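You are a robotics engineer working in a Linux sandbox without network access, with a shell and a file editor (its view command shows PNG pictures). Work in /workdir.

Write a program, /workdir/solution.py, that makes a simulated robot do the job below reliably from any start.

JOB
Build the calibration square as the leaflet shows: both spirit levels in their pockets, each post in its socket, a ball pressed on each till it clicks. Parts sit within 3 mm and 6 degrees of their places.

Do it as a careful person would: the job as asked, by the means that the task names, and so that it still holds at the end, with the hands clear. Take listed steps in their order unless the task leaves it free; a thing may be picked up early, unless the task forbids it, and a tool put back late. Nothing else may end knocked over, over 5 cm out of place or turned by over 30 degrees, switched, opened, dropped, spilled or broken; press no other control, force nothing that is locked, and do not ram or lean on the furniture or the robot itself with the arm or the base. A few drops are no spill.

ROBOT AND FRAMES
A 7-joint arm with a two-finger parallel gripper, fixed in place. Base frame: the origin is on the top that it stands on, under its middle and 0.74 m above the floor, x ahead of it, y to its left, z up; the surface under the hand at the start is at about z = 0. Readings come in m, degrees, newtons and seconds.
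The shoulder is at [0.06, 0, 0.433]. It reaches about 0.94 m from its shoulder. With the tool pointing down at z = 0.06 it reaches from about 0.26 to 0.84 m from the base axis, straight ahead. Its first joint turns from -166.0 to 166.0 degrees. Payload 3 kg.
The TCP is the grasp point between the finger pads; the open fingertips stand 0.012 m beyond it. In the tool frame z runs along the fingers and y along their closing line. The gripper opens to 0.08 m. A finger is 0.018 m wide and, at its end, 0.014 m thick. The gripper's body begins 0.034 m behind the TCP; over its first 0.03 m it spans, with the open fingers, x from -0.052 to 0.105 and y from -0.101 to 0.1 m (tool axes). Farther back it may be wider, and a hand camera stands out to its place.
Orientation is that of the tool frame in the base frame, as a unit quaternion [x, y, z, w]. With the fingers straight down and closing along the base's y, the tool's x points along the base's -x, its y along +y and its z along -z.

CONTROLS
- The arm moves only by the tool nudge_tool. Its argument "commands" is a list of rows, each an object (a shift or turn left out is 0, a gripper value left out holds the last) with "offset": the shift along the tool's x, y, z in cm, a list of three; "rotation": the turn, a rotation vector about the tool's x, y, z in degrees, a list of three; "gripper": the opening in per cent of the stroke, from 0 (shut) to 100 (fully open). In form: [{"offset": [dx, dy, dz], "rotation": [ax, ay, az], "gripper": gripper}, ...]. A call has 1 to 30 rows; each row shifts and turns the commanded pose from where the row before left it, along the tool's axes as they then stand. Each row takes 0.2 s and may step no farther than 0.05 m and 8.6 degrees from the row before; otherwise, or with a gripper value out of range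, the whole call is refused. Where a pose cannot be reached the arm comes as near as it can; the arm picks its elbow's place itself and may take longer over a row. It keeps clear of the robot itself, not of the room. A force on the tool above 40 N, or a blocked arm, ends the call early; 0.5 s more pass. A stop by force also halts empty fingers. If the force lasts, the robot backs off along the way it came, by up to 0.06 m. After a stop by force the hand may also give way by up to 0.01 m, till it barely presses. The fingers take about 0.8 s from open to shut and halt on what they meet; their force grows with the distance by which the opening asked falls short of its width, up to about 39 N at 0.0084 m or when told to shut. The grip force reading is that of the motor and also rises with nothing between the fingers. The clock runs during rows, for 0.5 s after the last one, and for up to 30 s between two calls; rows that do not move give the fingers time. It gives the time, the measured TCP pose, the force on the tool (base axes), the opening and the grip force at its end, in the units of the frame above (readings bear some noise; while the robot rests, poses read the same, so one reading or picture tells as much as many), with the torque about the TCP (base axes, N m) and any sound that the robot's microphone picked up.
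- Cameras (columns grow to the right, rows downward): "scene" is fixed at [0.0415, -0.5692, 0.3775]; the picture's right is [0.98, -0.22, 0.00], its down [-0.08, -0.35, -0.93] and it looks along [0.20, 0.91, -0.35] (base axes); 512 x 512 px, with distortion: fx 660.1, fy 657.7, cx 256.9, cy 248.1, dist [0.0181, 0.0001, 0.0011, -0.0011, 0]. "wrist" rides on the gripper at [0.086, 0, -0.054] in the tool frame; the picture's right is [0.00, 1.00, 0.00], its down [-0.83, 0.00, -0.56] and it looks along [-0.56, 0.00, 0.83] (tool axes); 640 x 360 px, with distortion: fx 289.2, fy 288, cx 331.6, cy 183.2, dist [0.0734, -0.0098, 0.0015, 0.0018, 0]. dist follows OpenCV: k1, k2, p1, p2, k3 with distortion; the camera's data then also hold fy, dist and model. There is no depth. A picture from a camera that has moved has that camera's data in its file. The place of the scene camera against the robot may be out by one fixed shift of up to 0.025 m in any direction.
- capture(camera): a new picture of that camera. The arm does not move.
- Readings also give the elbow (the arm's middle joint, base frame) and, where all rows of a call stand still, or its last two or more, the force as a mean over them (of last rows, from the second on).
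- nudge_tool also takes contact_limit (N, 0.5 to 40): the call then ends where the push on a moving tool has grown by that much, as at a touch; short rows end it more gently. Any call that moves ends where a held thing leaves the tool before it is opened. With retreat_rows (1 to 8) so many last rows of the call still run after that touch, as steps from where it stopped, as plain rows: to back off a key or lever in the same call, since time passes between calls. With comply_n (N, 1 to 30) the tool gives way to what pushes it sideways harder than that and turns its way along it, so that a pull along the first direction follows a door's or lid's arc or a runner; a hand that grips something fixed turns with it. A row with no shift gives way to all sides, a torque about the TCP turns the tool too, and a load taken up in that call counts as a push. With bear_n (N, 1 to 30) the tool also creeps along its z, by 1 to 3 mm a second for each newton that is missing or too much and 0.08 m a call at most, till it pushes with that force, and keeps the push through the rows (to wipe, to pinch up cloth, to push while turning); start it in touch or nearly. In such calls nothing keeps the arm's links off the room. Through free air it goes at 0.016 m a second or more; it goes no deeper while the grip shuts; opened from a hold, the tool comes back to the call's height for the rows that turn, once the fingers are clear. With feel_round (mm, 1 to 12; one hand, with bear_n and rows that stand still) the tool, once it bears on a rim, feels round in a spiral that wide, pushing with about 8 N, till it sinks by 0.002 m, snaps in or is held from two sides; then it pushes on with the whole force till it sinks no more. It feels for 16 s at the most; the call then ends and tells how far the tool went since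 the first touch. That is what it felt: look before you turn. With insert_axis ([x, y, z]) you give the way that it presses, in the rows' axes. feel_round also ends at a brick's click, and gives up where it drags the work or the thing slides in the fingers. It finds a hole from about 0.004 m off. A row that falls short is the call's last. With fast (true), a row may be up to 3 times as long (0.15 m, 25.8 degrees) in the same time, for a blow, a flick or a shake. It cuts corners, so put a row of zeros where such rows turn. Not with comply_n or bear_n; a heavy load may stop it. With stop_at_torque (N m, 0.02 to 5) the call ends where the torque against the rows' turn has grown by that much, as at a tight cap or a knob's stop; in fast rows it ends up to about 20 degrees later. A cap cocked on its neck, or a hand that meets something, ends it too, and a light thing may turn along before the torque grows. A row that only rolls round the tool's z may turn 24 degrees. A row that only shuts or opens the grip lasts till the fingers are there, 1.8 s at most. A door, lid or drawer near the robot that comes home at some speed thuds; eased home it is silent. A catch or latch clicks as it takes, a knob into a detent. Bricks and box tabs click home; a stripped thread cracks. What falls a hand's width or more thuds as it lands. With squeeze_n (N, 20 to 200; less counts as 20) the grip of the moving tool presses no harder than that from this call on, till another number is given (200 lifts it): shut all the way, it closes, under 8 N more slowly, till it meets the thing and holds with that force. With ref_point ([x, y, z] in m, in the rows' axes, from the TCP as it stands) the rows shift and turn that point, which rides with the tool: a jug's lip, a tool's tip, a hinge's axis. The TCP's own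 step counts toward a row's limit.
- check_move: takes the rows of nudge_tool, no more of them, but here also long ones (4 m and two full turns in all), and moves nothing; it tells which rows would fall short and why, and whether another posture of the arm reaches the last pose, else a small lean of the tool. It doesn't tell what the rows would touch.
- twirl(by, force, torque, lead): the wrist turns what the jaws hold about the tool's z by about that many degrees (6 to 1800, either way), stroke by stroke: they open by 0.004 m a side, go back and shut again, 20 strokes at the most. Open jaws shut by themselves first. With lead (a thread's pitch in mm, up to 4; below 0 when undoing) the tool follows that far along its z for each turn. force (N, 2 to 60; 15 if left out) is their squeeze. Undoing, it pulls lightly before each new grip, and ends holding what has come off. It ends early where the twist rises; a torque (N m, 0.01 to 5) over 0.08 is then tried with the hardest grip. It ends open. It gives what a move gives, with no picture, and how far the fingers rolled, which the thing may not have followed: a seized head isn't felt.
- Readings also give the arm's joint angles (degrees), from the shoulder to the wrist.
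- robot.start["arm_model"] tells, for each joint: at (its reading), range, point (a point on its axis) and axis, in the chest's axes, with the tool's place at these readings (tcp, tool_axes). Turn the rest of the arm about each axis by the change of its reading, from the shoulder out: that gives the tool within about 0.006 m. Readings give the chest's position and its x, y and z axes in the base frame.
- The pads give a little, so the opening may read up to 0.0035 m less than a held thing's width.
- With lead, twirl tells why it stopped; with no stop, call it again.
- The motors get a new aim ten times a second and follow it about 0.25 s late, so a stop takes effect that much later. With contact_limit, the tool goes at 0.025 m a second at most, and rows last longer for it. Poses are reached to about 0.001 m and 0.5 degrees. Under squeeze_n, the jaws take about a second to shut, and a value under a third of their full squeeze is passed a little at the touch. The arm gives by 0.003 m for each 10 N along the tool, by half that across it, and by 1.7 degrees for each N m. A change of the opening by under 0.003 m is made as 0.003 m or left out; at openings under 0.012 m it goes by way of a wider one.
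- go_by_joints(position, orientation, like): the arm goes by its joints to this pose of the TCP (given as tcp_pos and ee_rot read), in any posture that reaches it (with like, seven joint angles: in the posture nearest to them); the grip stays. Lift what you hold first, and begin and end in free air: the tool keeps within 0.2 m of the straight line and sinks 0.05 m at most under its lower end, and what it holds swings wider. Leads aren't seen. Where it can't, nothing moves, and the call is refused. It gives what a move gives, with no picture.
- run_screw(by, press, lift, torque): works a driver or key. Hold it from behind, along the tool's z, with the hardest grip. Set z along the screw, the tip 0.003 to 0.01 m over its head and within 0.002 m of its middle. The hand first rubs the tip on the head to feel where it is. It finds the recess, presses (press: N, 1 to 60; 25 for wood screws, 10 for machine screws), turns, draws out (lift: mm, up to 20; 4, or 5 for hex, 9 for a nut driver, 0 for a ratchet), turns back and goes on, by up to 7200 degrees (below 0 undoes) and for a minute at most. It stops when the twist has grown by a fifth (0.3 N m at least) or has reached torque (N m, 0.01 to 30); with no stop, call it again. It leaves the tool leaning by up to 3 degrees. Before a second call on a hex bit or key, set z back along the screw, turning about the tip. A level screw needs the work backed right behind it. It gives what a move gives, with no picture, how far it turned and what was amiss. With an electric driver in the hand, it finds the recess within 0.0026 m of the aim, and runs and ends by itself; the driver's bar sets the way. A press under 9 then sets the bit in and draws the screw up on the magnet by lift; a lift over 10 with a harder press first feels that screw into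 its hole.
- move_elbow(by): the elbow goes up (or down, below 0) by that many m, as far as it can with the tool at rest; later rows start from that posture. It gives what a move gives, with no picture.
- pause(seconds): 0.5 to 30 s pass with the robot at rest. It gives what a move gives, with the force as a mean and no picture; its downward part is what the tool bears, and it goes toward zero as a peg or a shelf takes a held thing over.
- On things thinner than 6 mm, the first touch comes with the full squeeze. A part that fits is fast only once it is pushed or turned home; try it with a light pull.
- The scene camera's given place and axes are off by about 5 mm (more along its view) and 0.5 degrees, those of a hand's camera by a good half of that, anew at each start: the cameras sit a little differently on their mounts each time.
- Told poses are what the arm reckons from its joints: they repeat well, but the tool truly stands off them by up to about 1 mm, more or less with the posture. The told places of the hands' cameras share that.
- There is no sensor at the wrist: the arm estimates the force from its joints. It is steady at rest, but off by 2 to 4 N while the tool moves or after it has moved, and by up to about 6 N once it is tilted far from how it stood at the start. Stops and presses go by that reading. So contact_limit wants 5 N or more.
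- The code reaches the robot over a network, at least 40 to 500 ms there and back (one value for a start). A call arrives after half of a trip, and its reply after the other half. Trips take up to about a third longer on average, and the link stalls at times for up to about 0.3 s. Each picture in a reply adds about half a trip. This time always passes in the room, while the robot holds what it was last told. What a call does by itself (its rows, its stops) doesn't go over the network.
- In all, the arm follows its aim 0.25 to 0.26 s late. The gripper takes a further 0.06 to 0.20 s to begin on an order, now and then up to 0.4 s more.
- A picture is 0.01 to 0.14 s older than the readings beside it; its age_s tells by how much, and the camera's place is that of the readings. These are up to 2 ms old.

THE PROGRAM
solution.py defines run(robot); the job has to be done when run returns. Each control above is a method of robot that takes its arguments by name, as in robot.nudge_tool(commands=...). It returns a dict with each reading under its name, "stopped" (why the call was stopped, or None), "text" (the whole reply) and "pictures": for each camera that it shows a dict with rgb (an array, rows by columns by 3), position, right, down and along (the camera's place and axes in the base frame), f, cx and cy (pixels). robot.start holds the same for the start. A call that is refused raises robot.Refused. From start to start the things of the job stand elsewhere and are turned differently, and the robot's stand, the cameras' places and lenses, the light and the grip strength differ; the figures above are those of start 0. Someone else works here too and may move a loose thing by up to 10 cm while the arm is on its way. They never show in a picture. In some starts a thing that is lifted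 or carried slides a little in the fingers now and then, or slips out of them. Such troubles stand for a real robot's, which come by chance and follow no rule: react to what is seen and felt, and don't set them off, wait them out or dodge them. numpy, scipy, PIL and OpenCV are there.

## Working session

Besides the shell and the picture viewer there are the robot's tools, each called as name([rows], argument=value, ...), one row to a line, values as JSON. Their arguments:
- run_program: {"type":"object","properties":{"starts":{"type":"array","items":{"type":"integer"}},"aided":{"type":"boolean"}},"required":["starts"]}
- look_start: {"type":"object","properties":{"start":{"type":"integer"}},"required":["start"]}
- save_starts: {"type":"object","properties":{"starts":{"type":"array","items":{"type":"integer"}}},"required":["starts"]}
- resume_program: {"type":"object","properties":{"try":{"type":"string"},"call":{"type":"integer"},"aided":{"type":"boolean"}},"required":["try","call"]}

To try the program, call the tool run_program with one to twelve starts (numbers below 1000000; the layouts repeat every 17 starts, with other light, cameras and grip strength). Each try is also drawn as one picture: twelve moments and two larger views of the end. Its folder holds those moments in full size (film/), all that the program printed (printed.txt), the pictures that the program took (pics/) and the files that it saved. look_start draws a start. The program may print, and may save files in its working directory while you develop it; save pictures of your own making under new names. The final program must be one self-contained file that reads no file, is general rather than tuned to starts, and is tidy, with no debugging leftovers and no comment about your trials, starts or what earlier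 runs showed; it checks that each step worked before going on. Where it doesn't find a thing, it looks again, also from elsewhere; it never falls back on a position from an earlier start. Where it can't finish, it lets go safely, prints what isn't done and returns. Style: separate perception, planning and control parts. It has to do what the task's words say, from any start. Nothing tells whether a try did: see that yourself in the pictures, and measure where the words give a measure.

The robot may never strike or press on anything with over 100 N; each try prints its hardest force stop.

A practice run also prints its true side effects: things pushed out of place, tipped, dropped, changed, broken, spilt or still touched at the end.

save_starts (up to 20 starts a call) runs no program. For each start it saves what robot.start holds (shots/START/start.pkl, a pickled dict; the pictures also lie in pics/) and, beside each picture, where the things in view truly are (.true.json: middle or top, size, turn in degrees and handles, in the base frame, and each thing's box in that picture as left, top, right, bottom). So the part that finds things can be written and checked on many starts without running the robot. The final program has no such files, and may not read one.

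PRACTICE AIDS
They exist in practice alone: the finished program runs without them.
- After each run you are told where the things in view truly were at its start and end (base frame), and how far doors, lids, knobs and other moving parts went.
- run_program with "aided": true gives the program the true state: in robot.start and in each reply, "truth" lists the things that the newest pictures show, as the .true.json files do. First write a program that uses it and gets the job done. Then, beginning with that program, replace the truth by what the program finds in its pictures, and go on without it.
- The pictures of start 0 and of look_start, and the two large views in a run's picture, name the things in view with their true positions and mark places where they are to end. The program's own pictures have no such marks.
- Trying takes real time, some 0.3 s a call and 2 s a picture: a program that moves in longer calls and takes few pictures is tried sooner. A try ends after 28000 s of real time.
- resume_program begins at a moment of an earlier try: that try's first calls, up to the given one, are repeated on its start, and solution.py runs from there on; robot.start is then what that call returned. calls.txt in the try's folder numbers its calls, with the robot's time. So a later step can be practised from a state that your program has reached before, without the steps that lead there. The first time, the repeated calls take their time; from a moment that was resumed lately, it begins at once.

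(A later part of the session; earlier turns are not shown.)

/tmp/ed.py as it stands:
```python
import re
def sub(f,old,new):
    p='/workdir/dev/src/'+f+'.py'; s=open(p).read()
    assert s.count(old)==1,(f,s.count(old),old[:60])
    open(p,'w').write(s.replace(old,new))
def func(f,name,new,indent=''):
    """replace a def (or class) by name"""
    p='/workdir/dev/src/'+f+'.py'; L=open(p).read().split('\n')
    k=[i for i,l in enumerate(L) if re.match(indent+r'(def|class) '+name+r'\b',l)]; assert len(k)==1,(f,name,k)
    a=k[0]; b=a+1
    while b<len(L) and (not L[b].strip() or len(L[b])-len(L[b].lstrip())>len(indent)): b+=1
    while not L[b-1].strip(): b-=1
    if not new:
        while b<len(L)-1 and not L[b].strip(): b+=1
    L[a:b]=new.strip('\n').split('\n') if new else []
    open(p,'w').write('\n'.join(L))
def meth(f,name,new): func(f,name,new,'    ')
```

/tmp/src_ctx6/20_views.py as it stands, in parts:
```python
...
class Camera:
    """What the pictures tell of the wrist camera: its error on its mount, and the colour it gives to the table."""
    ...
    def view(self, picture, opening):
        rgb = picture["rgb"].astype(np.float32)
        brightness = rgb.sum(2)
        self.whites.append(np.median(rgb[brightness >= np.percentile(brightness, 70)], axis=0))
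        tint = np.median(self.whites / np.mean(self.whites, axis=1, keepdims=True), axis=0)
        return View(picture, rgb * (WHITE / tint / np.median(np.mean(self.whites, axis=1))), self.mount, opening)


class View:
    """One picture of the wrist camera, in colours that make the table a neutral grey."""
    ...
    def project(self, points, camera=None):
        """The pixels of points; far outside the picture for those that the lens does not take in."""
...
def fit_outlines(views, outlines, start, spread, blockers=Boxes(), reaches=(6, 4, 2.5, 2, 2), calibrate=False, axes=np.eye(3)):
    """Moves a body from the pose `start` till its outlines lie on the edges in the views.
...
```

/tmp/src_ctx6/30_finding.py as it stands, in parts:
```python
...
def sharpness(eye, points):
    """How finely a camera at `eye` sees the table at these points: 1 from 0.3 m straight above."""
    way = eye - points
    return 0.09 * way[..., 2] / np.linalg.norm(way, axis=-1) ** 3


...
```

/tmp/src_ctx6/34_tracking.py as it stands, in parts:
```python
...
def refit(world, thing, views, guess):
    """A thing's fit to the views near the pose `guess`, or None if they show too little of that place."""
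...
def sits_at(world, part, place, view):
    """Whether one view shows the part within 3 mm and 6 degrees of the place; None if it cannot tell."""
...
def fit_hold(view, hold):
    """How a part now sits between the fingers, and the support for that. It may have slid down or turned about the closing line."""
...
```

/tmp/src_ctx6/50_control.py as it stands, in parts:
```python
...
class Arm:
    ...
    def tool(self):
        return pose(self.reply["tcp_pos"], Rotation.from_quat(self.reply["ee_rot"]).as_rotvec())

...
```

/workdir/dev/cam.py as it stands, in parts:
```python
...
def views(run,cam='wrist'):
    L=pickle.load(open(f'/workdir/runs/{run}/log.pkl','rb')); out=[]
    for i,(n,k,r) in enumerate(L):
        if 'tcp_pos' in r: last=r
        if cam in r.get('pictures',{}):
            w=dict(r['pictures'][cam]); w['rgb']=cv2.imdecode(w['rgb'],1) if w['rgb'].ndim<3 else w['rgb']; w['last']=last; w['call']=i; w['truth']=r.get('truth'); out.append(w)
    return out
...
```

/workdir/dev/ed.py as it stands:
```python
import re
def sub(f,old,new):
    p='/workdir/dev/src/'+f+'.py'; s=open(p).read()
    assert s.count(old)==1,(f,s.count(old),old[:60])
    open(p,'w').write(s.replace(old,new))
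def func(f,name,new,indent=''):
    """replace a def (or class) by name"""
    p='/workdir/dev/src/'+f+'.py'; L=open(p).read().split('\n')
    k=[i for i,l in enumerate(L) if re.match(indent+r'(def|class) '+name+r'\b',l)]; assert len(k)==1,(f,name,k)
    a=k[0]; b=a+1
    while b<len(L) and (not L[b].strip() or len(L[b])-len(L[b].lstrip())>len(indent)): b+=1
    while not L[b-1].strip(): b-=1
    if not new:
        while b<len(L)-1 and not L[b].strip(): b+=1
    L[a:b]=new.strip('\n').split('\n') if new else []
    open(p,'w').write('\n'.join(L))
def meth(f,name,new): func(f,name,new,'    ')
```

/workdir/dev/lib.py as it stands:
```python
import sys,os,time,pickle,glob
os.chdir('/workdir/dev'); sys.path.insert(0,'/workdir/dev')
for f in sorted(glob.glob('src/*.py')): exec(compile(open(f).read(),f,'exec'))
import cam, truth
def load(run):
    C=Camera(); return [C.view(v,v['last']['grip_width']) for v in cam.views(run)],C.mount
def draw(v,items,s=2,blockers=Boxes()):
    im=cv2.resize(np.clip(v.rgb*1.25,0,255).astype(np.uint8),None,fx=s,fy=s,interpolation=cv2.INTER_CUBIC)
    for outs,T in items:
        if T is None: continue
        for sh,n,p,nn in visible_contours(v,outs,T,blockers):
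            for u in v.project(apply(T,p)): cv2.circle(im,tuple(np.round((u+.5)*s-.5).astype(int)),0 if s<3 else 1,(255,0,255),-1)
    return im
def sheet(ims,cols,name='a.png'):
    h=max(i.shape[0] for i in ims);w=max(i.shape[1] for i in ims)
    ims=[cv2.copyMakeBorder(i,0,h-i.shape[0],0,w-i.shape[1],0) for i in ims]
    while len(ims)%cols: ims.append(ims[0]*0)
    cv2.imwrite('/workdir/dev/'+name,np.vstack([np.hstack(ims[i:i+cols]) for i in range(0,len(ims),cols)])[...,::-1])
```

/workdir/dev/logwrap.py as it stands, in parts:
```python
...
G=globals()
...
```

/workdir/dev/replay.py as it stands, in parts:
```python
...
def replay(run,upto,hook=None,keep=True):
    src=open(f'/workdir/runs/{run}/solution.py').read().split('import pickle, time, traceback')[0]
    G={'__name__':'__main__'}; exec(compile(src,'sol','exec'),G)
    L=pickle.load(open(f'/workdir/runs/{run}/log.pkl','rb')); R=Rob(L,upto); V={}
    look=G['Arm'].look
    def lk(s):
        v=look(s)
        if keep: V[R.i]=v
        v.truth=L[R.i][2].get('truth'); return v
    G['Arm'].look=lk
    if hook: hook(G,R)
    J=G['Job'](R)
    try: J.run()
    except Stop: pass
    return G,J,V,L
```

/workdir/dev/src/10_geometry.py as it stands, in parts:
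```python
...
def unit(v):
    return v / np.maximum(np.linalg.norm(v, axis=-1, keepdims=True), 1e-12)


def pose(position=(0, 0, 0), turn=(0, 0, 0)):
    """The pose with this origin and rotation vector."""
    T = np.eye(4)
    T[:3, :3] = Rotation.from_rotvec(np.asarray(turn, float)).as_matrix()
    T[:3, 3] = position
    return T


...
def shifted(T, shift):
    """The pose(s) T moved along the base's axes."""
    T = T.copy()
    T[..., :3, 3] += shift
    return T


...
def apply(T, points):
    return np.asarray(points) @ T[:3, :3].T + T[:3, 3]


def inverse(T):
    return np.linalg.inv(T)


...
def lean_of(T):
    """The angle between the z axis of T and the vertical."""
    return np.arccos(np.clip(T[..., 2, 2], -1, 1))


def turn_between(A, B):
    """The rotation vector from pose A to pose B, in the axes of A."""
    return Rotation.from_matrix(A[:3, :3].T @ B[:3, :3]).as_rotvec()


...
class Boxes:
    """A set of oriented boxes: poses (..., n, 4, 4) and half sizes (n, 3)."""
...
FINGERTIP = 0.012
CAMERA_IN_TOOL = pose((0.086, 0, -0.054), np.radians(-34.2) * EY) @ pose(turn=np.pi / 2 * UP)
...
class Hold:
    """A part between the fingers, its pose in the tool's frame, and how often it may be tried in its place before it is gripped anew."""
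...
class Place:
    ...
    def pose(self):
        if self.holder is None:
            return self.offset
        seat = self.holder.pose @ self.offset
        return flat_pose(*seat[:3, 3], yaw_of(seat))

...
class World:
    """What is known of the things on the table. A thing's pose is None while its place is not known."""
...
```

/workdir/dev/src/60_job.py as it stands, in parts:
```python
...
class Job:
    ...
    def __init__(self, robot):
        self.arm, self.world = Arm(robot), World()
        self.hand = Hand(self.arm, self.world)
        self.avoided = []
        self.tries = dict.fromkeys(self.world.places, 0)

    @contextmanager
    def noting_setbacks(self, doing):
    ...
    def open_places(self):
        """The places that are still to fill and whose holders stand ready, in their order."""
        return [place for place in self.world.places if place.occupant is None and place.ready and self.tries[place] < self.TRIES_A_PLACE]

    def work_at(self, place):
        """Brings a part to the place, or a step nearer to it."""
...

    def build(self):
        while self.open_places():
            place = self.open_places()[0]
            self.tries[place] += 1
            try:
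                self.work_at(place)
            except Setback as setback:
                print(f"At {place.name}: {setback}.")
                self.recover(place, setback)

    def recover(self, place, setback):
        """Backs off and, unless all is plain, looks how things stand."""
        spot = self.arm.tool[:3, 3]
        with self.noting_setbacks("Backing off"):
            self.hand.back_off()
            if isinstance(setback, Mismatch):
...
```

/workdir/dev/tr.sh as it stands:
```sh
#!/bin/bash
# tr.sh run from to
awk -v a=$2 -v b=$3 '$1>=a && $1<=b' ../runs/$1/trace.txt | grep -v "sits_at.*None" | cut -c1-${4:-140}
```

```bash
cd /workdir/dev; cat > /tmp/e7.py <<'EOF'
import sys; sys.path.insert(0,'/workdir/dev')
from ed import *
meth('60_job','build','''
    def build(self):
        """Fills the open places. One that was given up is tried again when another has been filled, for that may have made room."""
        while self.open_places():
            place = self.open_places()[0]
            self.tries[place] += 1
            try:
                self.work_at(place)
            except Setback as setback:
                print(f"At {place.name}: {setback}.")
                self.recover(place, setback)
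            if place.occupant is not None and place not in self.once_filled:
                self.once_filled.add(place)
                self.tries = {other: min(count, 2 * self.TRIES_A_PLACE // 3) for other, count in self.tries.items()}
''')
sub('60_job','''        self.tries = dict.fromkeys(self.world.places, 0)
''','''        self.tries = dict.fromkeys(self.world.places, 0)
        self.once_filled = set()
''')
EOF
python /tmp/e7.py; cat h0.py; cat h1.py; ./tr.sh 020_start40 20 100 | grep -v "^.*track frame"
```

```text
# collects (view, hold before, truth) for every fit_hold of some runs
import sys,pickle,io,contextlib,numpy as np,replay
for run in sys.argv[1:]:
    rows=[]
    def hook(G,R):
        f=G['fit_hold']
        def g(v,h):
            r=f(v,h); rows.append(dict(call=R.i,name=h.part.name,kind=h.part.kind,colour=h.part.colour,offset=h.offset.copy(),got=r.pose,support=r.support,mount=v.mount.copy(),truth=R.L[R.i][2].get('truth'))); return r
        G['fit_hold']=g
    with contextlib.redirect_stdout(io.StringIO()): replay.replay(run,430,hook,False)
    pickle.dump(rows,open(f'/tmp/holds_{run}.pkl','wb')); print(run,len(rows))
from lib import *
np.set_printoptions(precision=1,suppress=True,linewidth=170)
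W=World(); rng=np.random.default_rng(0)
for run in sys.argv[1:]:
    rows=pickle.load(open(f'/tmp/holds_{run}.pkl','rb')); C=Camera(); R={r['call']:r for r in rows}; E=[]; t0=time.time()
    for p in cam.views(run):
        v=C.view(p,p['last']['grip_width'])
        if p['call'] not in R: continue
        r=R[p['call']]; C.mount[:]=r['mount']; part=[q for q in W.parts if q.name==r['name']][0]
        c=np.array([0,0,(POST_LENGTH[part.colour]+PIN-SPIGOT)/2 if part.kind=='post' else 0])
        tc=[np.array(t['centre']) for t in r['truth'] if r['name'] in t['name'] and np.linalg.norm(np.array(t['centre'])-v.tool[:3,3])<.08]
        if not tc: continue
        tc=min(tc,key=lambda x:np.linalg.norm(x-v.tool[:3,3])); tl=apply(inverse(v.tool),tc)
        f=fit_hold(v,Hold(part,r['offset'])); eo=(apply(r['got'],c)-tl)*1e3; en=(apply(f.pose,c)-tl)*1e3
        s=rng.uniform(.002,.018 if part.kind=='post' else .007)
        g=fit_hold(v,Hold(part,f.pose@pose(s*UP))); eg=(apply(g.pose,c)-apply(f.pose,c))*1e3
        E.append([np.linalg.norm(x) for x in (eo,en,eg)]+[f.support])
        if np.linalg.norm(en-eo)>.7 or np.linalg.norm(en)>2.7 or np.linalg.norm(eg)>1.5:
            if len(E)<45 or np.linalg.norm(en)>2.7: print(' ',p['call'],r['name'],'old %.2f'%r['support'],eo,'new %.2f'%f.support,en,'slid %.0f: %.2f'%(s*1e3,g.support),eg)
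    E=np.array(E); print(run,len(E),'mean',E.mean(0),'max',E.max(0),'minsup %.2f'%E[:,3].min(),'%.2fs'%((time.time()-t0)/len(E)/2))
  25 update_world 11 views missing [] (10s)
  25 plan_pick spirit level c1.1 at [ 0.163 -0.188  0.02 ] yaw 147 tilt 20 open 23 rise 20 -> None 
  32 track spirit level n1 sup 1.00 seen 1.00 d [ 0.5 -0.1 -0.2] turn [ 0.   0.  -0.3] 
  34 is_gone spirit level 
  34 forget spirit level 
  34 take SETBACK the spirit level is no longer where it was
  45 update_world 4 views missing [] (3s)
  45 plan_pick spirit level c1.5 at [0.291 0.006 0.02 ] yaw 89 tilt 15 open 23 rise 31 -> None 
  50 track spirit level n1 sup 1.00 seen 1.00 d [ 0.1 -0.3 -0.2] turn [0. 0. 0.] 
  52 track spirit level n2 sup 0.96 seen 0.89 d [-0.  -0.  -0.2] turn [ 0.   0.  -0.4] 
  54 track spirit level n3 sup 0.95 seen 0.93 d [0.2 0.4 0.8] turn [0.  0.  0.2] 
  58 fit_hold sup 1.00 seen 0.54 d [-0.3  0.7 -0.1] turn [ 0.1  0.2 -0.2] 
  58 take done width 14.0 
  61 fit_hold sup 1.00 seen 0.54 d [-0.1 -0.   0.1] turn [-0.   0.3  0. ] 
  64 fit_hold sup 1.00 seen 0.54 d [-0.  0.  0.] turn [ 0.1 -0.1 -0.1] 
  66 fit_hold sup 1.00 seen 0.55 d [-0.1  0.   0. ] turn [-0.   0.1 -0.1] 
  67 _insert off [ 0.6 -1.3  2.8] F [0.2 1.  0. ] 
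  70 put done spirit level c1.5 at [0.42  0.096 0.039] yaw -133 tilt 14 open 22 rise 14 -> the level in the long arm 
  70 plan_pick spirit level c9.2 at [ 0.153 -0.12   0.021] yaw 172 tilt 36 open 35 rise 31 -> None 
  75 track spirit level n1 sup 0.74 seen 0.61 d [ 0.1  0.6 -0.1] turn [ 0.  0. -0.] 
  77 track spirit level n2 sup 0.47 seen 0.39 d [ 0.   0.  -0.1] turn [ 0.  0. -0.] 
  79 track spirit level n3 sup 0.47 seen 0.21 d [ 0.   0.  -0.1] turn [ 0.  0. -0.] 
  82 fit_hold sup 0.73 seen 0.65 d [-4.5 -0.4  8.3] turn [-0.1 14.6 -0.1] 
  82 take done width 14.0 
  85 fit_hold sup 0.83 seen 0.65 d [0.4 0.2 0. ] turn [ 0.3  0.2 -0.4] 
  88 fit_hold sup 0.88 seen 0.65 d [ 0.1  0.  -0.1] turn [-0.2  0.3  0. ] 
  90 fit_hold sup 0.87 seen 0.64 d [ 0.1 -0.  -0.2] turn [ 0.1  0.1 -0.1] 
  91 _insert off [ 0.4 -0.6  0.2] F [ 1.3 -0.1 -1.3] 
  94 put done spirit level c0.5 at [0.582 0.16  0.052] yaw 136 tilt 21 open 22 rise 21 -> the level in the short arm 
  94 plan_pick red post c1.7 at [0.675 0.309 0.045] yaw -13 tilt 8 open 20 rise 8 -> None 
  98 track red post n1 sup 1.00 seen 1.00 d [ 0.3 -0.7 -0.1] turn [ 0.1  0.2 -0. ] 
 100 track red post n2 sup 0.95 seen 1.00 d [-0.1  0.1 -0.3] turn [0.2 0.  0. ] 
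```

```bash
cd /workdir/dev; OMP_NUM_THREADS=1 timeout 550 python h0.py 020_start40; cat > h2.py <<'EOF'
from lib import *
np.set_printoptions(precision=1,suppress=True,linewidth=170)
run=sys.argv[1]; calls=[int(a) for a in sys.argv[2:]]; W=World()
R={r['call']:r for r in pickle.load(open(f'/tmp/holds_{run}.pkl','rb'))}; C=Camera(); ims=[]
for p in cam.views(run):
    v=C.view(p,p['last']['grip_width'])
    if p['call'] not in calls: continue
    r=R[p['call']]; C.mount[:]=r['mount']; part=[q for q in W.parts if q.name==r['name']][0]
    t=min((t for t in r['truth'] if r['name'] in t['name']),key=lambda t:np.linalg.norm(np.array(t['centre'])-v.tool[:3,3]))
    f=fit_hold(v,Hold(part,r['offset']))
    print(p['call'],'truth',apply(inverse(v.tool),t['centre'])*1e3,'tilt',t['tilt'],'| before',r['offset'][:3,3]*1e3,'| old',r['got'][:3,3]*1e3,'%.0f'%np.degrees(lean_of(v.tool@r['got'])),'| new',f.pose[:3,3]*1e3,'%.0f sup %.2f'%(np.degrees(lean_of(v.tool@f.pose)),f.support))
    u=(v.project(v.tool[:3,3])*3).astype(int)
    for T in (r['offset'],r['got'],f.pose): ims.append(draw(v,[(part.outlines[:1],v.tool@T)],3)[max(0,u[1]-200):u[1]+200,u[0]-200:u[0]+200])
sheet(ims,3)
EOF
OMP_NUM_THREADS=1 python h2.py 020_start40 82 88
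```

```text
020_start40 40
82 truth [ 7.1 -1.4 21.5] tilt 0 | before [ 2.6  0.4 17.8] | old [-1.9  0.  26.2] 15 | new [-1.9  0.  26.2] 15 sup 0.73
88 truth [ 6.2 -0.4 21.6] tilt 15 | before [-1.5  0.2 26.2] | old [-1.4  0.2 26.1] 1 | new [-1.4  0.2 26.1] 1 sup 0.88
```

View /workdir/dev/a.png

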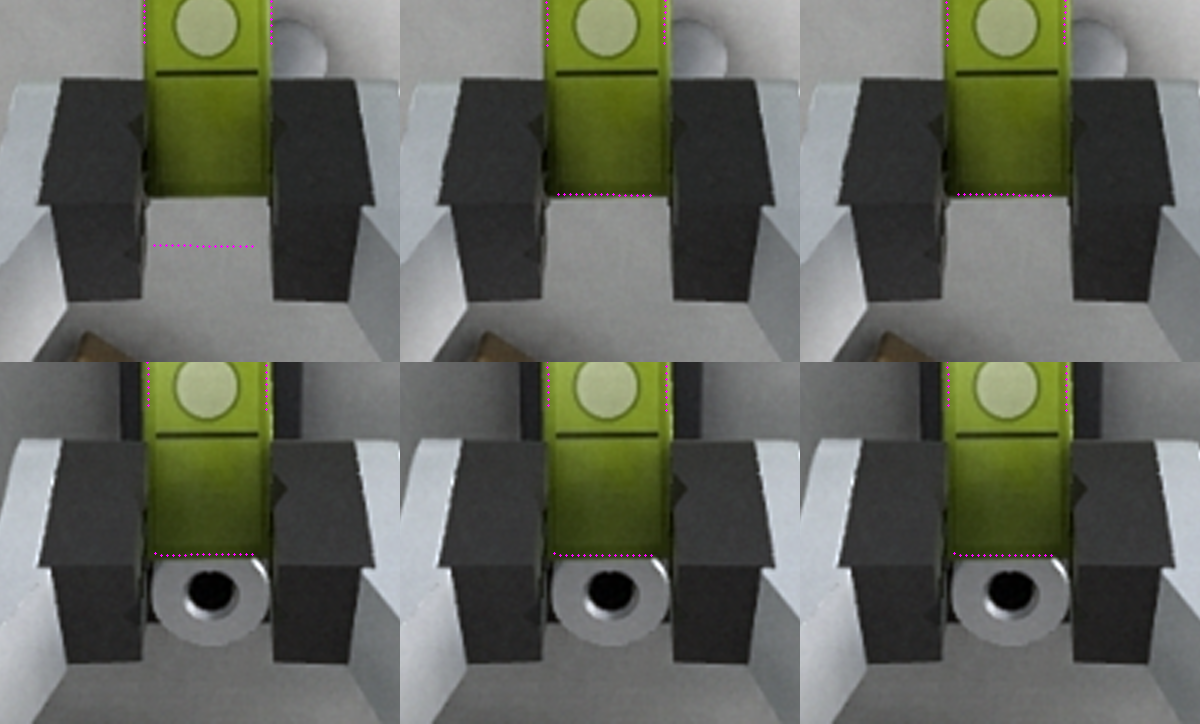

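```bash
cd /workdir/dev; cat > /tmp/e8.py <<'EOF'
import sys; sys.path.insert(0,'/workdir/dev')
from ed import *
func('34_tracking','fit_hold','''
def best_fit(fits):
    return max(fits, key=lambda fit: fit.support)


def fit_hold(view, hold):
    """How a part now sits between the fingers, and the support for that. It may have moved along its length, or slid down and turned."""
    part, start, closing = hold.part, view.tool @ hold.offset, view.tool[:3, 1]
    outlines, swivel = part.outlines if part.kind == "ball" else part.outlines[:1], 0.02 * (part.kind == "level")

    def fit_along(way, shifts, loose, turn, reaches):
        ahead = unit(np.cross(closing, way))
        axes = np.column_stack([ahead, closing, np.cross(ahead, closing)])
        return best_fit(fit_outlines([view], outlines, shifted(start, shift * axes[:, 2]), [0.0004, 0.001, loose, 0.02, turn, swivel],
                                     reaches=reaches, axes=axes) for shift in shifts)

    fit = fit_along(view.tool[:3, 2], [0], 0.0004, 0.015, (7, 4, 2.5, 2))
    unsure = fit.support < 0.5 or np.linalg.norm((inverse(view.tool) @ fit.pose - hold.offset)[:3:2, 3]) > 0.001
    if unsure or fit.support < 0.92:
        down = -start[:3, 2] if hold.offset[2, 2] < -0.6 else view.tool[:3, 2]
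        moved = fit_along(down, np.arange(0, FINGERTIP + (0.016 if part.kind == "post" else 0), 0.003), 0.003, 0.08, (10, 6, 4, 2.5, 2))
        length = start[:3, 0 if part.kind == "level" else 2]
        if part.kind != "ball" and abs(length @ closing) < 0.5:
            shifted_fit = fit_along(length, np.arange(-0.012, 0.013, 0.004), 0.003, 0.015, (7, 4, 2.5, 2))
            moved = shifted_fit if shifted_fit.support > moved.support - 0.01 else moved
        fit = moved if moved.support > fit.support + (-0.05 if unsure else 0.06) else fit
    return fit._replace(pose=inverse(view.tool) @ fit.pose)
''')
EOF
python /tmp/e8.py; OMP_NUM_THREADS=1 python h2.py 020_start40 82 ; (OMP_NUM_THREADS=1 timeout 500 python h1.py 016_start0 016_start1 016_start2 016_start3 018_start6 020_start40 > /tmp/o1 & OMP_NUM_THREADS=1 timeout 500 python h1.py 018_start7 018_start8 018_start9 018_start10 018_start11 > /tmp/o2; wait); grep -h mean /tmp/o1 /tmp/o2; grep -hv mean /tmp/o1 /tmp/o2 | wc -l
```

```text
82 truth [ 7.1 -1.4 21.5] tilt 0 | before [ 2.6  0.4 17.8] | old [-1.9  0.  26.2] 15 | new [ 7.   0.3 21. ] 0 sup 1.00
016_start0 39 mean [1.2 1.2 0.3 0.9] max [2.5 2.5 2.4 1. ] minsup 0.80 0.16s
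016_start1 45 mean [1.3 1.3 0.5 1. ] max [3.2 3.2 3.9 1. ] minsup 0.94 0.10s
016_start2 47 mean [2.7 2.7 0.6 0.9] max [4.7 4.7 5.4 1. ] minsup 0.75 0.16s
016_start3 40 mean [1.3 1.3 0.8 1. ] max [3.3 3.2 4.6 1. ] minsup 0.79 0.11s
018_start6 41 mean [2.9 2.9 0.4 1. ] max [4.1 4.1 3.7 1. ] minsup 0.86 0.21s
020_start40 40 mean [2.3 2.1 0.6 1. ] max [10.3  9.2  8.4  1. ] minsup 0.82 0.24s
018_start7 40 mean [2.5 2.5 0.3 0.9] max [4.1 4.1 2.9 1. ] minsup 0.72 0.15s
018_start8 44 mean [1.6 1.6 0.6 0.9] max [2.7 2.7 4.5 1. ] minsup 0.80 0.14s
018_start9 111 mean [9.4 4.5 0.8 1. ] max [18.2 21.4 17.6  1. ] minsup 0.82 0.25s
018_start10 40 mean [1.6 1.6 0.3 1. ] max [2.9 2.9 3.1 1. ] minsup 0.82 0.11s
018_start11 40 mean [1.2 1.2 0.3 0.9] max [2.1 2.1 3.4 1. ] minsup 0.61 0.13s
183
```

```bash
cd /workdir/dev; grep -hv mean /tmp/o1 /tmp/o2 | python -c "
import sys,re,numpy as np
for l in sys.stdin:
    v=re.findall(r'\[([^\]]*)\]',l)
    if len(v)==3 and np.linalg.norm(np.array(v[2].split(),float))>1.8: print(l.strip()[:150])
" | head -30
```

```text
394 ball old 0.93 [ 0.7  0.7 -0.8] new 0.93 [ 0.7  0.7 -0.8] slid 3: 0.95 [ 2.   0.  -1.4]
94 spirit level old 1.00 [-0.1 -0.1 -0.1] new 1.00 [-0.1 -0.1 -0.1] slid 2: 1.00 [ 2.4  0.1 -1.8]
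101 spirit level old 1.00 [ 2.  -0.1 -0.8] new 1.00 [ 2.  -0.1 -0.8] slid 3: 0.99 [ 3.1  0.1 -2.3]
102 red post old 0.81 [-1.5 -2.2 -0.4] new 0.81 [-1.5 -2.2 -0.4] slid 16: 0.83 [ 3.3 -0.   0.5]
360 ball old 0.78 [-1.3 -1.9 -2.8] new 0.85 [-1.5 -1.9 -2.5] slid 3: 0.82 [-2.9 -0.1  1.8]
43 spirit level old 1.00 [-0.4 -0.1 -1.9] new 1.00 [-0.4 -0.1 -1.9] slid 5: 0.99 [ 3.8  0.2 -2.4]
47 spirit level old 0.99 [ 1.9  0.1 -2.5] new 0.99 [ 1.9  0.1 -2.5] slid 6: 1.00 [-1.7 -0.1  1.1]
50 spirit level old 0.98 [ 2.4 -0.4 -1.7] new 0.98 [ 2.4 -0.4 -1.7] slid 5: 0.95 [ 3.7 -1.  -2.4]
52 spirit level old 0.96 [ 2.4 -0.4 -2.2] new 0.96 [ 2.4 -0.4 -2.2] slid 3: 0.96 [ 2.7 -0.2 -1.8]
129 yellow post old 0.85 [-1.7 -0.5 -0.3] new 0.96 [-2.1 -0.4 -0. ] slid 4: 1.00 [-1.7  0.1  1.1]
138 yellow post old 0.99 [-0.9  0.2 -0. ] new 0.99 [-0.9  0.2 -0. ] slid 3: 0.95 [ 2.1 -0.  -1.5]
162 blue post old 1.00 [-0.2  0.4 -1.1] new 1.00 [-0.3  0.4 -1.1] slid 2: 0.94 [ 0.4 -0.  -1.9]
38 spirit level old 1.00 [-0.4 -0.6 -1.8] new 1.00 [-0.4 -0.6 -1.8] slid 4: 1.00 [ 2.7 -0.1 -2.5]
41 spirit level old 1.00 [ 0.7 -0.9 -2.3] new 1.00 [ 0.7 -0.9 -2.3] slid 3: 1.00 [ 2.2 -0.1 -2. ]
88 spirit level old 0.88 [-7.7  0.7  4.4] new 0.88 [-7.7  0.7  4.4] slid 7: 0.97 [ 6.9  0.1 -4.8]
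90 spirit level old 0.87 [-7.9  0.8  4.7] new 0.87 [-7.9  0.8  4.7] slid 6: 0.95 [ 6.5  0.2 -4.3]
155 blue post old 0.95 [-1.3 -0.1  0.3] new 0.95 [-1.3 -0.1  0.3] slid 7: 0.99 [-2.9 -0.1  0.3]
43 spirit level old 1.00 [ 1.2  1.5 -2.1] new 1.00 [ 1.2  1.5 -2.1] slid 2: 1.00 [ 2.3  0.  -1.8]
45 spirit level old 1.00 [ 1.9  2.1 -1.9] new 1.00 [ 1.9  2.1 -1.9] slid 2: 1.00 [ 2.2  0.1 -1.7]
67 spirit level old 1.00 [ 1.   0.  -1.8] new 1.00 [ 1.   0.  -1.8] slid 3: 1.00 [ 1.8 -0.  -1.6]
93 spirit level old 0.99 [-0.2 -1.2 -1.4] new 0.99 [-0.2 -1.2 -1.4] slid 2: 0.99 [ 2.1 -0.  -1.8]
101 spirit level old 1.00 [-0.2 -0.8 -0.8] new 1.00 [-0.2 -0.8 -0.8] slid 3: 1.00 [ 3.  -0.1 -2.5]
149 yellow post old 0.93 [-1.  -0.6 -1.3] new 0.93 [-1.  -0.6 -1.3] slid 3: 1.00 [-3.7  0.6  2.5]
62 spirit level old 1.00 [ 1.4  0.9 -0.6] new 1.00 [ 1.4  0.9 -0.6] slid 3: 1.00 [ 2.2  0.1 -1.8]
178 yellow post old 0.81 [ -5.1  -0.8 -11.5] new 0.94 [-2.4 -0.6  1.8] slid 3: 0.95 [2.4 0.  0.7]
185 yellow post old 0.81 [ -3.2  -0.8 -12.3] new 0.90 [ -5.1  -0.8 -20.8] slid 8: 0.93 [-1.  -0.  -4.1]
221 yellow post old 0.82 [ -3.6   0.1 -11.1] new 0.91 [ -5.4   0.1 -19.2] slid 15: 0.85 [ -3.4  -0.  -14.5]
224 yellow post old 0.70 [ -3.7  -0.7 -11.1] new 0.85 [ -5.2  -0.7 -18.2] slid 11: 0.79 [ -2.7  -0.1 -10.6]
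412 yellow post old 0.80 [-5.8  1.5 -3. ] new 0.91 [-2.5  1.5  3.5] slid 18: 0.88 [ -5.   -0.1 -16.9]
41 spirit level old 1.00 [ 1.6  0.5 -2.3] new 1.00 [ 1.6  0.5 -2.3] slid 2: 1.00 [ 2.   0.1 -1.6]
```

```bash
cd /workdir/dev; python - <<'EOF'
from ed import *
sub('34_tracking','moved.support - 0.01','moved.support + 0.06')
EOF
cat > s1.py <<'EOF'
# sits_at for levels: views of seated and badly seated levels
from ds import *
from st import state
np.set_printoptions(precision=1,suppress=True,linewidth=170)
import replay,io,contextlib
def job(run):
    rows=[]
    def hook(G,R):
        f=G['sits_at']
        def g(w,part,place,v):
            r=f(w,part,place,v)
            if part.kind=='level' and r is not None:
                ts=[t for t in v.truth or [] if 'level' in t['name']]
                t=min(ts,key=lambda t:np.linalg.norm(np.array(t['centre'])-place.pose[:3,3])) if ts else None
                rows.append(dict(call=R.i,told=v.told,rgb=v.rgb.astype(np.float16),focal=v.focal,centre=v.centre,dist=v.dist,mount=v.mount.copy(),fingers=(v.fingers.poses,v.fingers.halves),
                  poses=[x.pose for x in w.things],place=w.places.index(place),part=w.things.index(part),old=r,truth=t and (np.array(t['centre'])-place.pose[:3,3],t['tilt'])))
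            return r
        G['sits_at']=g
    with contextlib.redirect_stdout(io.StringIO()): replay.replay(run,2000,hook,False)
    pickle.dump(rows[:60],open(f'/tmp/sits_{run}.pkl','wb')); return run,len(rows)
if __name__=='__main__':
    from multiprocessing import Pool
    for o in Pool(2).imap(job,sys.argv[1:]): print(o,flush=True)
EOF
OMP_NUM_THREADS=1 timeout 570 python s1.py 020_start40 020_start0 020_start15 020_start37 019_start12 019_start13 019_start14 018_start7
```

```text
('020_start40', 9)
('020_start0', 14)
('020_start15', 10)
('020_start37', 13)
('019_start12', 6)
('019_start13', 9)
('019_start14', 8)
('018_start7', 7)
```

```bash
cd /workdir/dev; cat > s2.py <<'EOF'
from lib import *
np.set_printoptions(precision=1,suppress=True,linewidth=170)
def items(run):
    for r in pickle.load(open(f'/tmp/sits_{run}.pkl','rb')):
        v=View.__new__(View); v.rgb=r['rgb'].astype(np.float32); v.told=r['told']; v.focal=r['focal']; v.centre=r['centre']; v.dist=r['dist']; v.mount=r['mount']
        v.size=np.array(v.rgb.shape[1::-1]); v.tool=v.told@inverse(CAMERA_IN_TOOL); v.fingers=Boxes(*r['fingers']); v.shades={}
        W=World()
        for t,T in zip(W.things,r['poses']): t.pose=T
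        yield r,v,W,W.things[r['part']],W.places[r['place']]
if __name__=='__main__':
  for run in sys.argv[1:]:
    for r,v,W,p,pl in items(run):
        f=refit(W,p,[v],pl.holder.pose@pl.offset)
        print(run[4:],r['call'],r['place'],'truth',r['truth'] and (r['truth'][0]*1e3,r['truth'][1]),'old',r['old'],'new',sits_at(W,p,pl,v),'sup %.2f seen %.2f sharp %.1f'%(f.support,f.seen,sharpness(v.eye,pl.pose[:3,3])),(inverse(pl.pose)@f.pose)[:3,3]*1e3,np.degrees(turn_between(pl.pose,f.pose)))
EOF
OMP_NUM_THREADS=1 python s2.py 020_start40 020_start0 020_start15 020_start37 019_start12 019_start13 019_start14 018_start7 | sed 's/array//' | cut -c1-150
```

```text
start40 45 1 truth (([-285.6, -161. ,  -17.5]), 0) old False new False sup 0.00 seen 0.52 sharp 1.1 [-0.  0.  0.] [ 0.  0. -0.]
start40 70 0 truth (([-0. , -1.2,  1.4]), 0) old True new True sup 1.00 seen 0.84 sharp 2.0 [ 0.3 -0.1  0.8] [0.  0.  0.5]
start40 94 1 truth (([-4.9,  2.9,  2.1]), 9) old True new True sup 0.73 seen 1.00 sharp 1.8 [-2.  -0.1 -0.3] [ 0.   0.  -0.6]
start40 309 0 truth (([-0.3, -0.7,  0.6]), 0) old True new True sup 1.00 seen 0.62 sharp 1.2 [ 0.1 -0.2  0.1] [0.  0.  0.4]
start40 309 0 truth (([-0.3, -0.7,  0.6]), 0) old True new True sup 1.00 seen 0.53 sharp 0.8 [ 0.2 -0.5  0.1] [0.  0.  0.6]
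start40 309 0 truth (([-0.3, -0.7,  0.6]), 0) old True new True sup 1.00 seen 0.53 sharp 0.8 [-0.  -1.3  0.1] [0.  0.  0.9]
start40 309 1 truth (([-4.5,  3.2,  2.6]), 9) old False new False sup 1.00 seen 0.55 sharp 1.0 [-6.7  1.2  0.3] [ 0.   0.  -3.5]
start40 309 1 truth (([-4.5,  3.2,  2.6]), 9) old True new True sup 0.52 seen 0.63 sharp 0.8 [-1.   1.9  0.2] [ 0.   0.  -5.7]
start40 309 1 truth (([-4.5,  3.2,  2.6]), 9) old True new True sup 0.75 seen 0.53 sharp 0.9 [-2.7  0.7  0.1] [ 0.   0.  -0.4]
start0 16 0 truth (([  89.1, -225.7,  -17.6]), 0) old False new False sup 0.00 seen 0.88 sharp 0.5 [-0.  0.  0.] [0. 0. 0.]
start0 16 0 truth (([  89.1, -225.7,  -17.6]), 0) old False new False sup 0.00 seen 0.51 sharp 0.5 [-0.  0.  0.] [0. 0. 0.]
start0 16 1 truth (([ -81.4, -245.7,  -17.6]), 0) old False new False sup 0.00 seen 0.51 sharp 0.6 [0. 0. 0.] [ 0.  0. -0.]
start0 16 1 truth (([ -81.4, -245.7,  -17.6]), 0) old False new False sup 0.00 seen 0.51 sharp 0.5 [0. 0. 0.] [ 0.  0. -0.]
start0 49 0 truth (([-0.9, -0. , -0.1]), 0) old True new True sup 1.00 seen 0.66 sharp 1.9 [ 0.5 -0.6 -0.5] [0.  0.  0.5]
start0 92 0 truth (([-0.9, -0.5,  0.3]), 0) old True new True sup 1.00 seen 0.54 sharp 1.2 [ 1.3  0.  -0.2] [ 0.  0. -0.]
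start0 123 0 truth (([-0.6, -0.7,  0.2]), 0) old True new True sup 1.00 seen 0.62 sharp 1.1 [ 0.4  0.4 -0.3] [0. 0. 0.]
start0 146 1 truth (([ 1.6, -1.2, -0.1]), 0) old True new True sup 1.00 seen 0.61 sharp 1.8 [ 0.6  0.8 -0.4] [ 0.   0.  -0.1]
start0 365 0 truth (([-0.9, -0.7,  0.2]), 0) old True new True sup 1.00 seen 0.53 sharp 1.0 [ 0.8 -0.5 -0.2] [ 0.   0.  -0.2]
start0 365 0 truth (([-0.9, -0.7,  0.2]), 0) old True new True sup 1.00 seen 0.53 sharp 0.8 [ 1.2  0.8 -0.3] [ 0.   0.  -0.9]
start0 365 0 truth (([-0.9, -0.7,  0.2]), 0) old True new True sup 1.00 seen 0.52 sharp 0.6 [ 1.8 -1.4 -0.2] [ 0.   0.  -0.1]
start0 365 1 truth (([ 0.6, -1.4,  0.2]), 0) old True new True sup 1.00 seen 0.52 sharp 0.8 [ 0.5  0.8 -0.3] [0.  0.  0.2]
start0 365 1 truth (([ 0.6, -1.4,  0.2]), 0) old True new True sup 1.00 seen 0.86 sharp 0.9 [-0.   0.2 -0.2] [0.  0.  0.1]
start0 365 1 truth (([ 0.6, -1.4,  0.2]), 0) old True new True sup 1.00 seen 0.52 sharp 0.6 [ 1.8  1.  -0.2] [0.  0.  0.2]
start15 50 0 truth (([ 0.2, -1.8, -0.9]), 0) old True new True sup 1.00 seen 0.82 sharp 1.8 [-0.8 -0.3 -1.2] [ 0.   0.  -0.2]
start15 80 0 truth (([ 0. , -1.1, -1. ]), 0) old True new True sup 0.97 seen 0.37 sharp 1.2 [-0.6 -1.7 -1.3] [0. 0. 0.]
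start15 80 0 truth (([ 0. , -1.1, -1. ]), 0) old True new True sup 1.00 seen 0.51 sharp 0.8 [-2.   0.7 -1.4] [ 0.   0.  -0.3]
start15 103 1 truth (([-1.3, -1.7, -1.3]), 0) old True new True sup 1.00 seen 0.85 sharp 1.8 [-0.6 -0.3 -1.6] [ 0.   0.  -0.4]
start15 312 0 truth (([ 1.3, -0.9, -0.4]), 0) old True new True sup 1.00 seen 0.52 sharp 0.9 [-1.5 -1.4 -0.9] [0.  0.  0.2]
start15 312 0 truth (([ 1.3, -0.9, -0.4]), 0) old True new True sup 1.00 seen 0.61 sharp 0.9 [-0.  -1.2 -0.9] [ 0.   0.  -0.1]
start15 312 0 truth (([ 1.3, -0.9, -0.4]), 0) old True new True sup 1.00 seen 0.50 sharp 0.5 [ 0.2  0.1 -0.9] [0.  0.  0.1]
start15 312 1 truth (([ 0.5, -0. , -0.4]), 0) old True new True sup 1.00 seen 0.51 sharp 0.8 [-1.   1.7 -0.9] [ 0.   0.  -0.2]
start15 312 1 truth (([ 0.5, -0. , -0.4]), 0) old True new True sup 1.00 seen 0.51 sharp 0.8 [-0.9 -1.  -0.9] [ 0.   0.  -2.3]
start15 312 1 truth (([ 0.5, -0. , -0.4]), 0) old True new True sup 1.00 seen 0.53 sharp 0.5 [-0.5  2.2 -0.9] [ 0.   0.  -0.3]
start37 53 0 truth (([-0.3,  0.8, -0.3]), 0) old True new True sup 1.00 seen 0.63 sharp 1.9 [ 0.6 -0.7 -0.8] [ 0.   0.  -0.2]
start37 79 1 truth (([-0.2, -0.4, -0.8]), 0) old True new True sup 1.00 seen 0.83 sharp 1.9 [ 0.9 -0.6 -1.2] [ 0.   0.  -0.3]
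start37 99 1 truth (([-0. , -0.4, -0.1]), 0) old True new True sup 1.00 seen 0.85 sharp 1.2 [ 0.2 -0.3 -0.5] [ 0.   0.  -0.2]
start37 99 1 truth (([-0. , -0.4, -0.1]), 0) old True new True sup 1.00 seen 0.53 sharp 0.6 [ 2.3 -0.7 -0.5] [ 0.   0.  -0.2]
start37 106 0 truth (([ 0.1, -0.3, -0.3]), 0) old True new True sup 1.00 seen 0.51 sharp 0.8 [ 0.  -1.3 -0.8] [ 0.   0.  -0.2]
start37 106 1 truth (([ 0.4, -0.7, -0.3]), 0) old True new True sup 1.00 seen 0.53 sharp 0.5 [-0.4  1.  -0.7] [0. 0. 0.]
start37 113 1 truth (([ 0.3, -0.7, -0.1]), 0) old True new True sup 1.00 seen 0.52 sharp 0.9 [-0.2  0.1 -0.6] [ 0.   0.  -0.1]
start37 120 0 truth (([ 0.1, -0.4, -0.1]), 0) old True new True sup 1.00 seen 0.51 sharp 0.8 [ 0.3 -1.3 -0.6] [ 0.   0.  -0.2]
start37 120 1 truth (([ 0.4, -0.9, -0.1]), 0) old True new True sup 1.00 seen 0.53 sharp 0.5 [-0.4  0.7 -0.7] [ 0.  0. -0.]
start37 317 0 truth (([ 0.3,  0.2, -0.2]), 0) old True new True sup 1.00 seen 0.46 sharp 0.6 [ 0.1 -1.8 -0.6] [ 0.   0.  -0.4]
start37 317 1 truth (([ 0.5, -0.6, -0.2]), 0) old True new True sup 1.00 seen 0.61 sharp 1.0 [ 0.7 -1.  -0.6] [ 0.   0.  -0.4]
start37 317 1 truth (([ 0.5, -0.6, -0.2]), 0) old True new True sup 1.00 seen 0.75 sharp 1.0 [ 0.7 -0.  -0.6] [ 0.   0.  -0.7]
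start37 317 1 truth (([ 0.5, -0.6, -0.2]), 0) old True new True sup 1.00 seen 0.53 sharp 0.8 [-0.5 -1.5 -0.7] [ 0.   0.  -0.2]
start12 47 0 truth (([ 2. , -1.3, -0.2]), 0) old True new True sup 1.00 seen 0.82 sharp 1.8 [ 0.2 -0.6 -0.6] [0. 0. 0.]
start12 69 1 truth (([2.2, 0.5, 0.3]), 0) old True new True sup 1.00 seen 0.83 sharp 1.9 [ 1.1 -0.1 -0.2] [0.  0.  0.4]
start12 283 0 truth (([ 1.8, -0. ,  0.6]), 0) old True new True sup 1.00 seen 0.52 sharp 1.1 [0.5 0.1 0.1] [0.  0.  0.7]
start12 283 0 truth (([ 1.8, -0. ,  0.6]), 0) old True new True sup 1.00 seen 0.52 sharp 0.9 [-0.1  0.8  0. ] [0.  0.  0.4]
start12 283 1 truth (([1.6, 0.2, 0.6]), 0) old True new True sup 1.00 seen 0.53 sharp 0.9 [0.7 0.4 0.1] [0.  0.  0.6]
start12 283 1 truth (([1.6, 0.2, 0.6]), 0) old True new True sup 1.00 seen 1.00 sharp 1.0 [ 0.1 -0.2  0.2] [0.  0.  0.4]
start13 45 0 truth (([ 0.2,  0.4, -0.4]), 0) old True new True sup 1.00 seen 0.84 sharp 2.0 [ 0.2 -0.2 -0.9] [0.  0.  0.6]
start13 106 0 truth (([ 0.3,  0.4, -0. ]), 0) old True new True sup 1.00 seen 0.51 sharp 0.9 [-1.1  0.6 -0.5] [0.  0.  0.6]
start13 106 0 truth (([ 0.3,  0.4, -0. ]), 0) old True new True sup 1.00 seen 0.50 sharp 0.5 [-1.1  0.5 -0.5] [0.  0.  0.8]
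start13 129 1 truth (([-0.7,  1.4, -0.5]), 0) old True new True sup 0.98 seen 0.82 sharp 1.9 [ 0.9 -0.  -0.9] [ 0.   0.  -0.8]
start13 344 0 truth (([-0.3,  1.3, -0.1]), 0) old True new True sup 1.00 seen 0.52 sharp 0.9 [ 0.4  1.5 -0.6] [0.  0.  0.8]
start13 344 0 truth (([-0.3,  1.3, -0.1]), 0) old True new True sup 0.97 seen 0.53 sharp 0.8 [ 1.1  0.9 -0.6] [0.  0.  1.6]
start13 344 0 truth (([-0.3,  1.3, -0.1]), 0) old True new True sup 1.00 seen 0.50 sharp 0.5 [-1.2  0.7 -0.5] [0.  0.  0.7]
start13 344 1 truth (([-0.7,  1.2, -0.1]), 0) old True new True sup 1.00 seen 0.83 sharp 0.9 [ 0.8 -0.1 -0.5] [ 0.   0.  -0.5]
start13 344 1 truth (([-0.7,  1.2, -0.1]), 0) old True new True sup 1.00 seen 0.53 sharp 0.6 [ 2.2  1.3 -0.5] [0.  0.  0.2]
start14 115 0 truth (([ 1.5,  0.1, -0.7]), 0) old True new True sup 1.00 seen 0.82 sharp 1.9 [ 0.9 -0.3 -1. ] [0.  0.  0.2]
start14 139 1 truth (([-1.5,  0.1,  0.8]), 0) old True new True sup 1.00 seen 0.61 sharp 1.6 [0.4 0.2 0.2] [0.  0.  0.5]
start14 376 0 truth (([0.3, 0.3, 0.5]), 0) old True new True sup 1.00 seen 0.53 sharp 1.1 [ 0.6  0.8 -0.1] [0.  0.  0.2]
start14 376 0 truth (([0.3, 0.3, 0.5]), 0) old True new True sup 1.00 seen 0.53 sharp 1.0 [ 0.2  0.7 -0.1] [0.  0.  0.1]
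start14 376 0 truth (([0.3, 0.3, 0.5]), 0) old True new True sup 1.00 seen 0.53 sharp 0.6 [ 1.1  0.5 -0. ] [0.  0.  0.6]
start14 376 1 truth (([-0.6,  0.7,  0.5]), 0) old True new True sup 1.00 seen 0.51 sharp 0.9 [ 1.2  0.6 -0. ] [0.  0.  0.4]
start14 376 1 truth (([-0.6,  0.7,  0.5]), 0) old True new True sup 1.00 seen 1.00 sharp 1.0 [0.3 0.  0. ] [0.  0.  0.6]
start14 376 1 truth (([-0.6,  0.7,  0.5]), 0) old True new True sup 1.00 seen 0.51 sharp 0.7 [1.1 1.  0.1] [0.  0.  0.3]
start7 49 0 truth (([ 0.5, -1.7, -1.2]), 0) old True new True sup 1.00 seen 0.82 sharp 1.9 [ 1.6  0.1 -1.6] [ 0.   0.  -0.3]
start7 73 1 truth (([ 0.7, -1.6, -1. ]), 0) old True new True sup 1.00 seen 0.84 sharp 2.0 [-0.1 -0.2 -1.4] [ 0.   0.  -0.2]
start7 281 0 truth (([ 1. , -1.1, -0.1]), 0) old True new True sup 1.00 seen 0.62 sharp 1.1 [ 0.4  0.8 -0.6] [ 0.   0.  -0.5]
start7 281 0 truth (([ 1. , -1.1, -0.1]), 0) old True new True sup 1.00 seen 0.52 sharp 0.7 [ 1.1  1.4 -0.7] [ 0.   0.  -0.1]
start7 281 1 truth (([ 0.4, -1.1, -0.1]), 0) old True new True sup 1.00 seen 0.72 sharp 1.0 [ 0.2  0.3 -0.6] [0. 0. 0.]
start7 281 1 truth (([ 0.4, -1.1, -0.1]), 0) old True new True sup 1.00 seen 0.37 sharp 0.6 [ 1.2  1.4 -0.6] [0.  0.  0.6]
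start7 281 1 truth (([ 0.4, -1.1, -0.1]), 0) old True new True sup 0.96 seen 0.52 sharp 0.6 [ 1.4  1.2 -0.6] [0.  0.  0.4]
```

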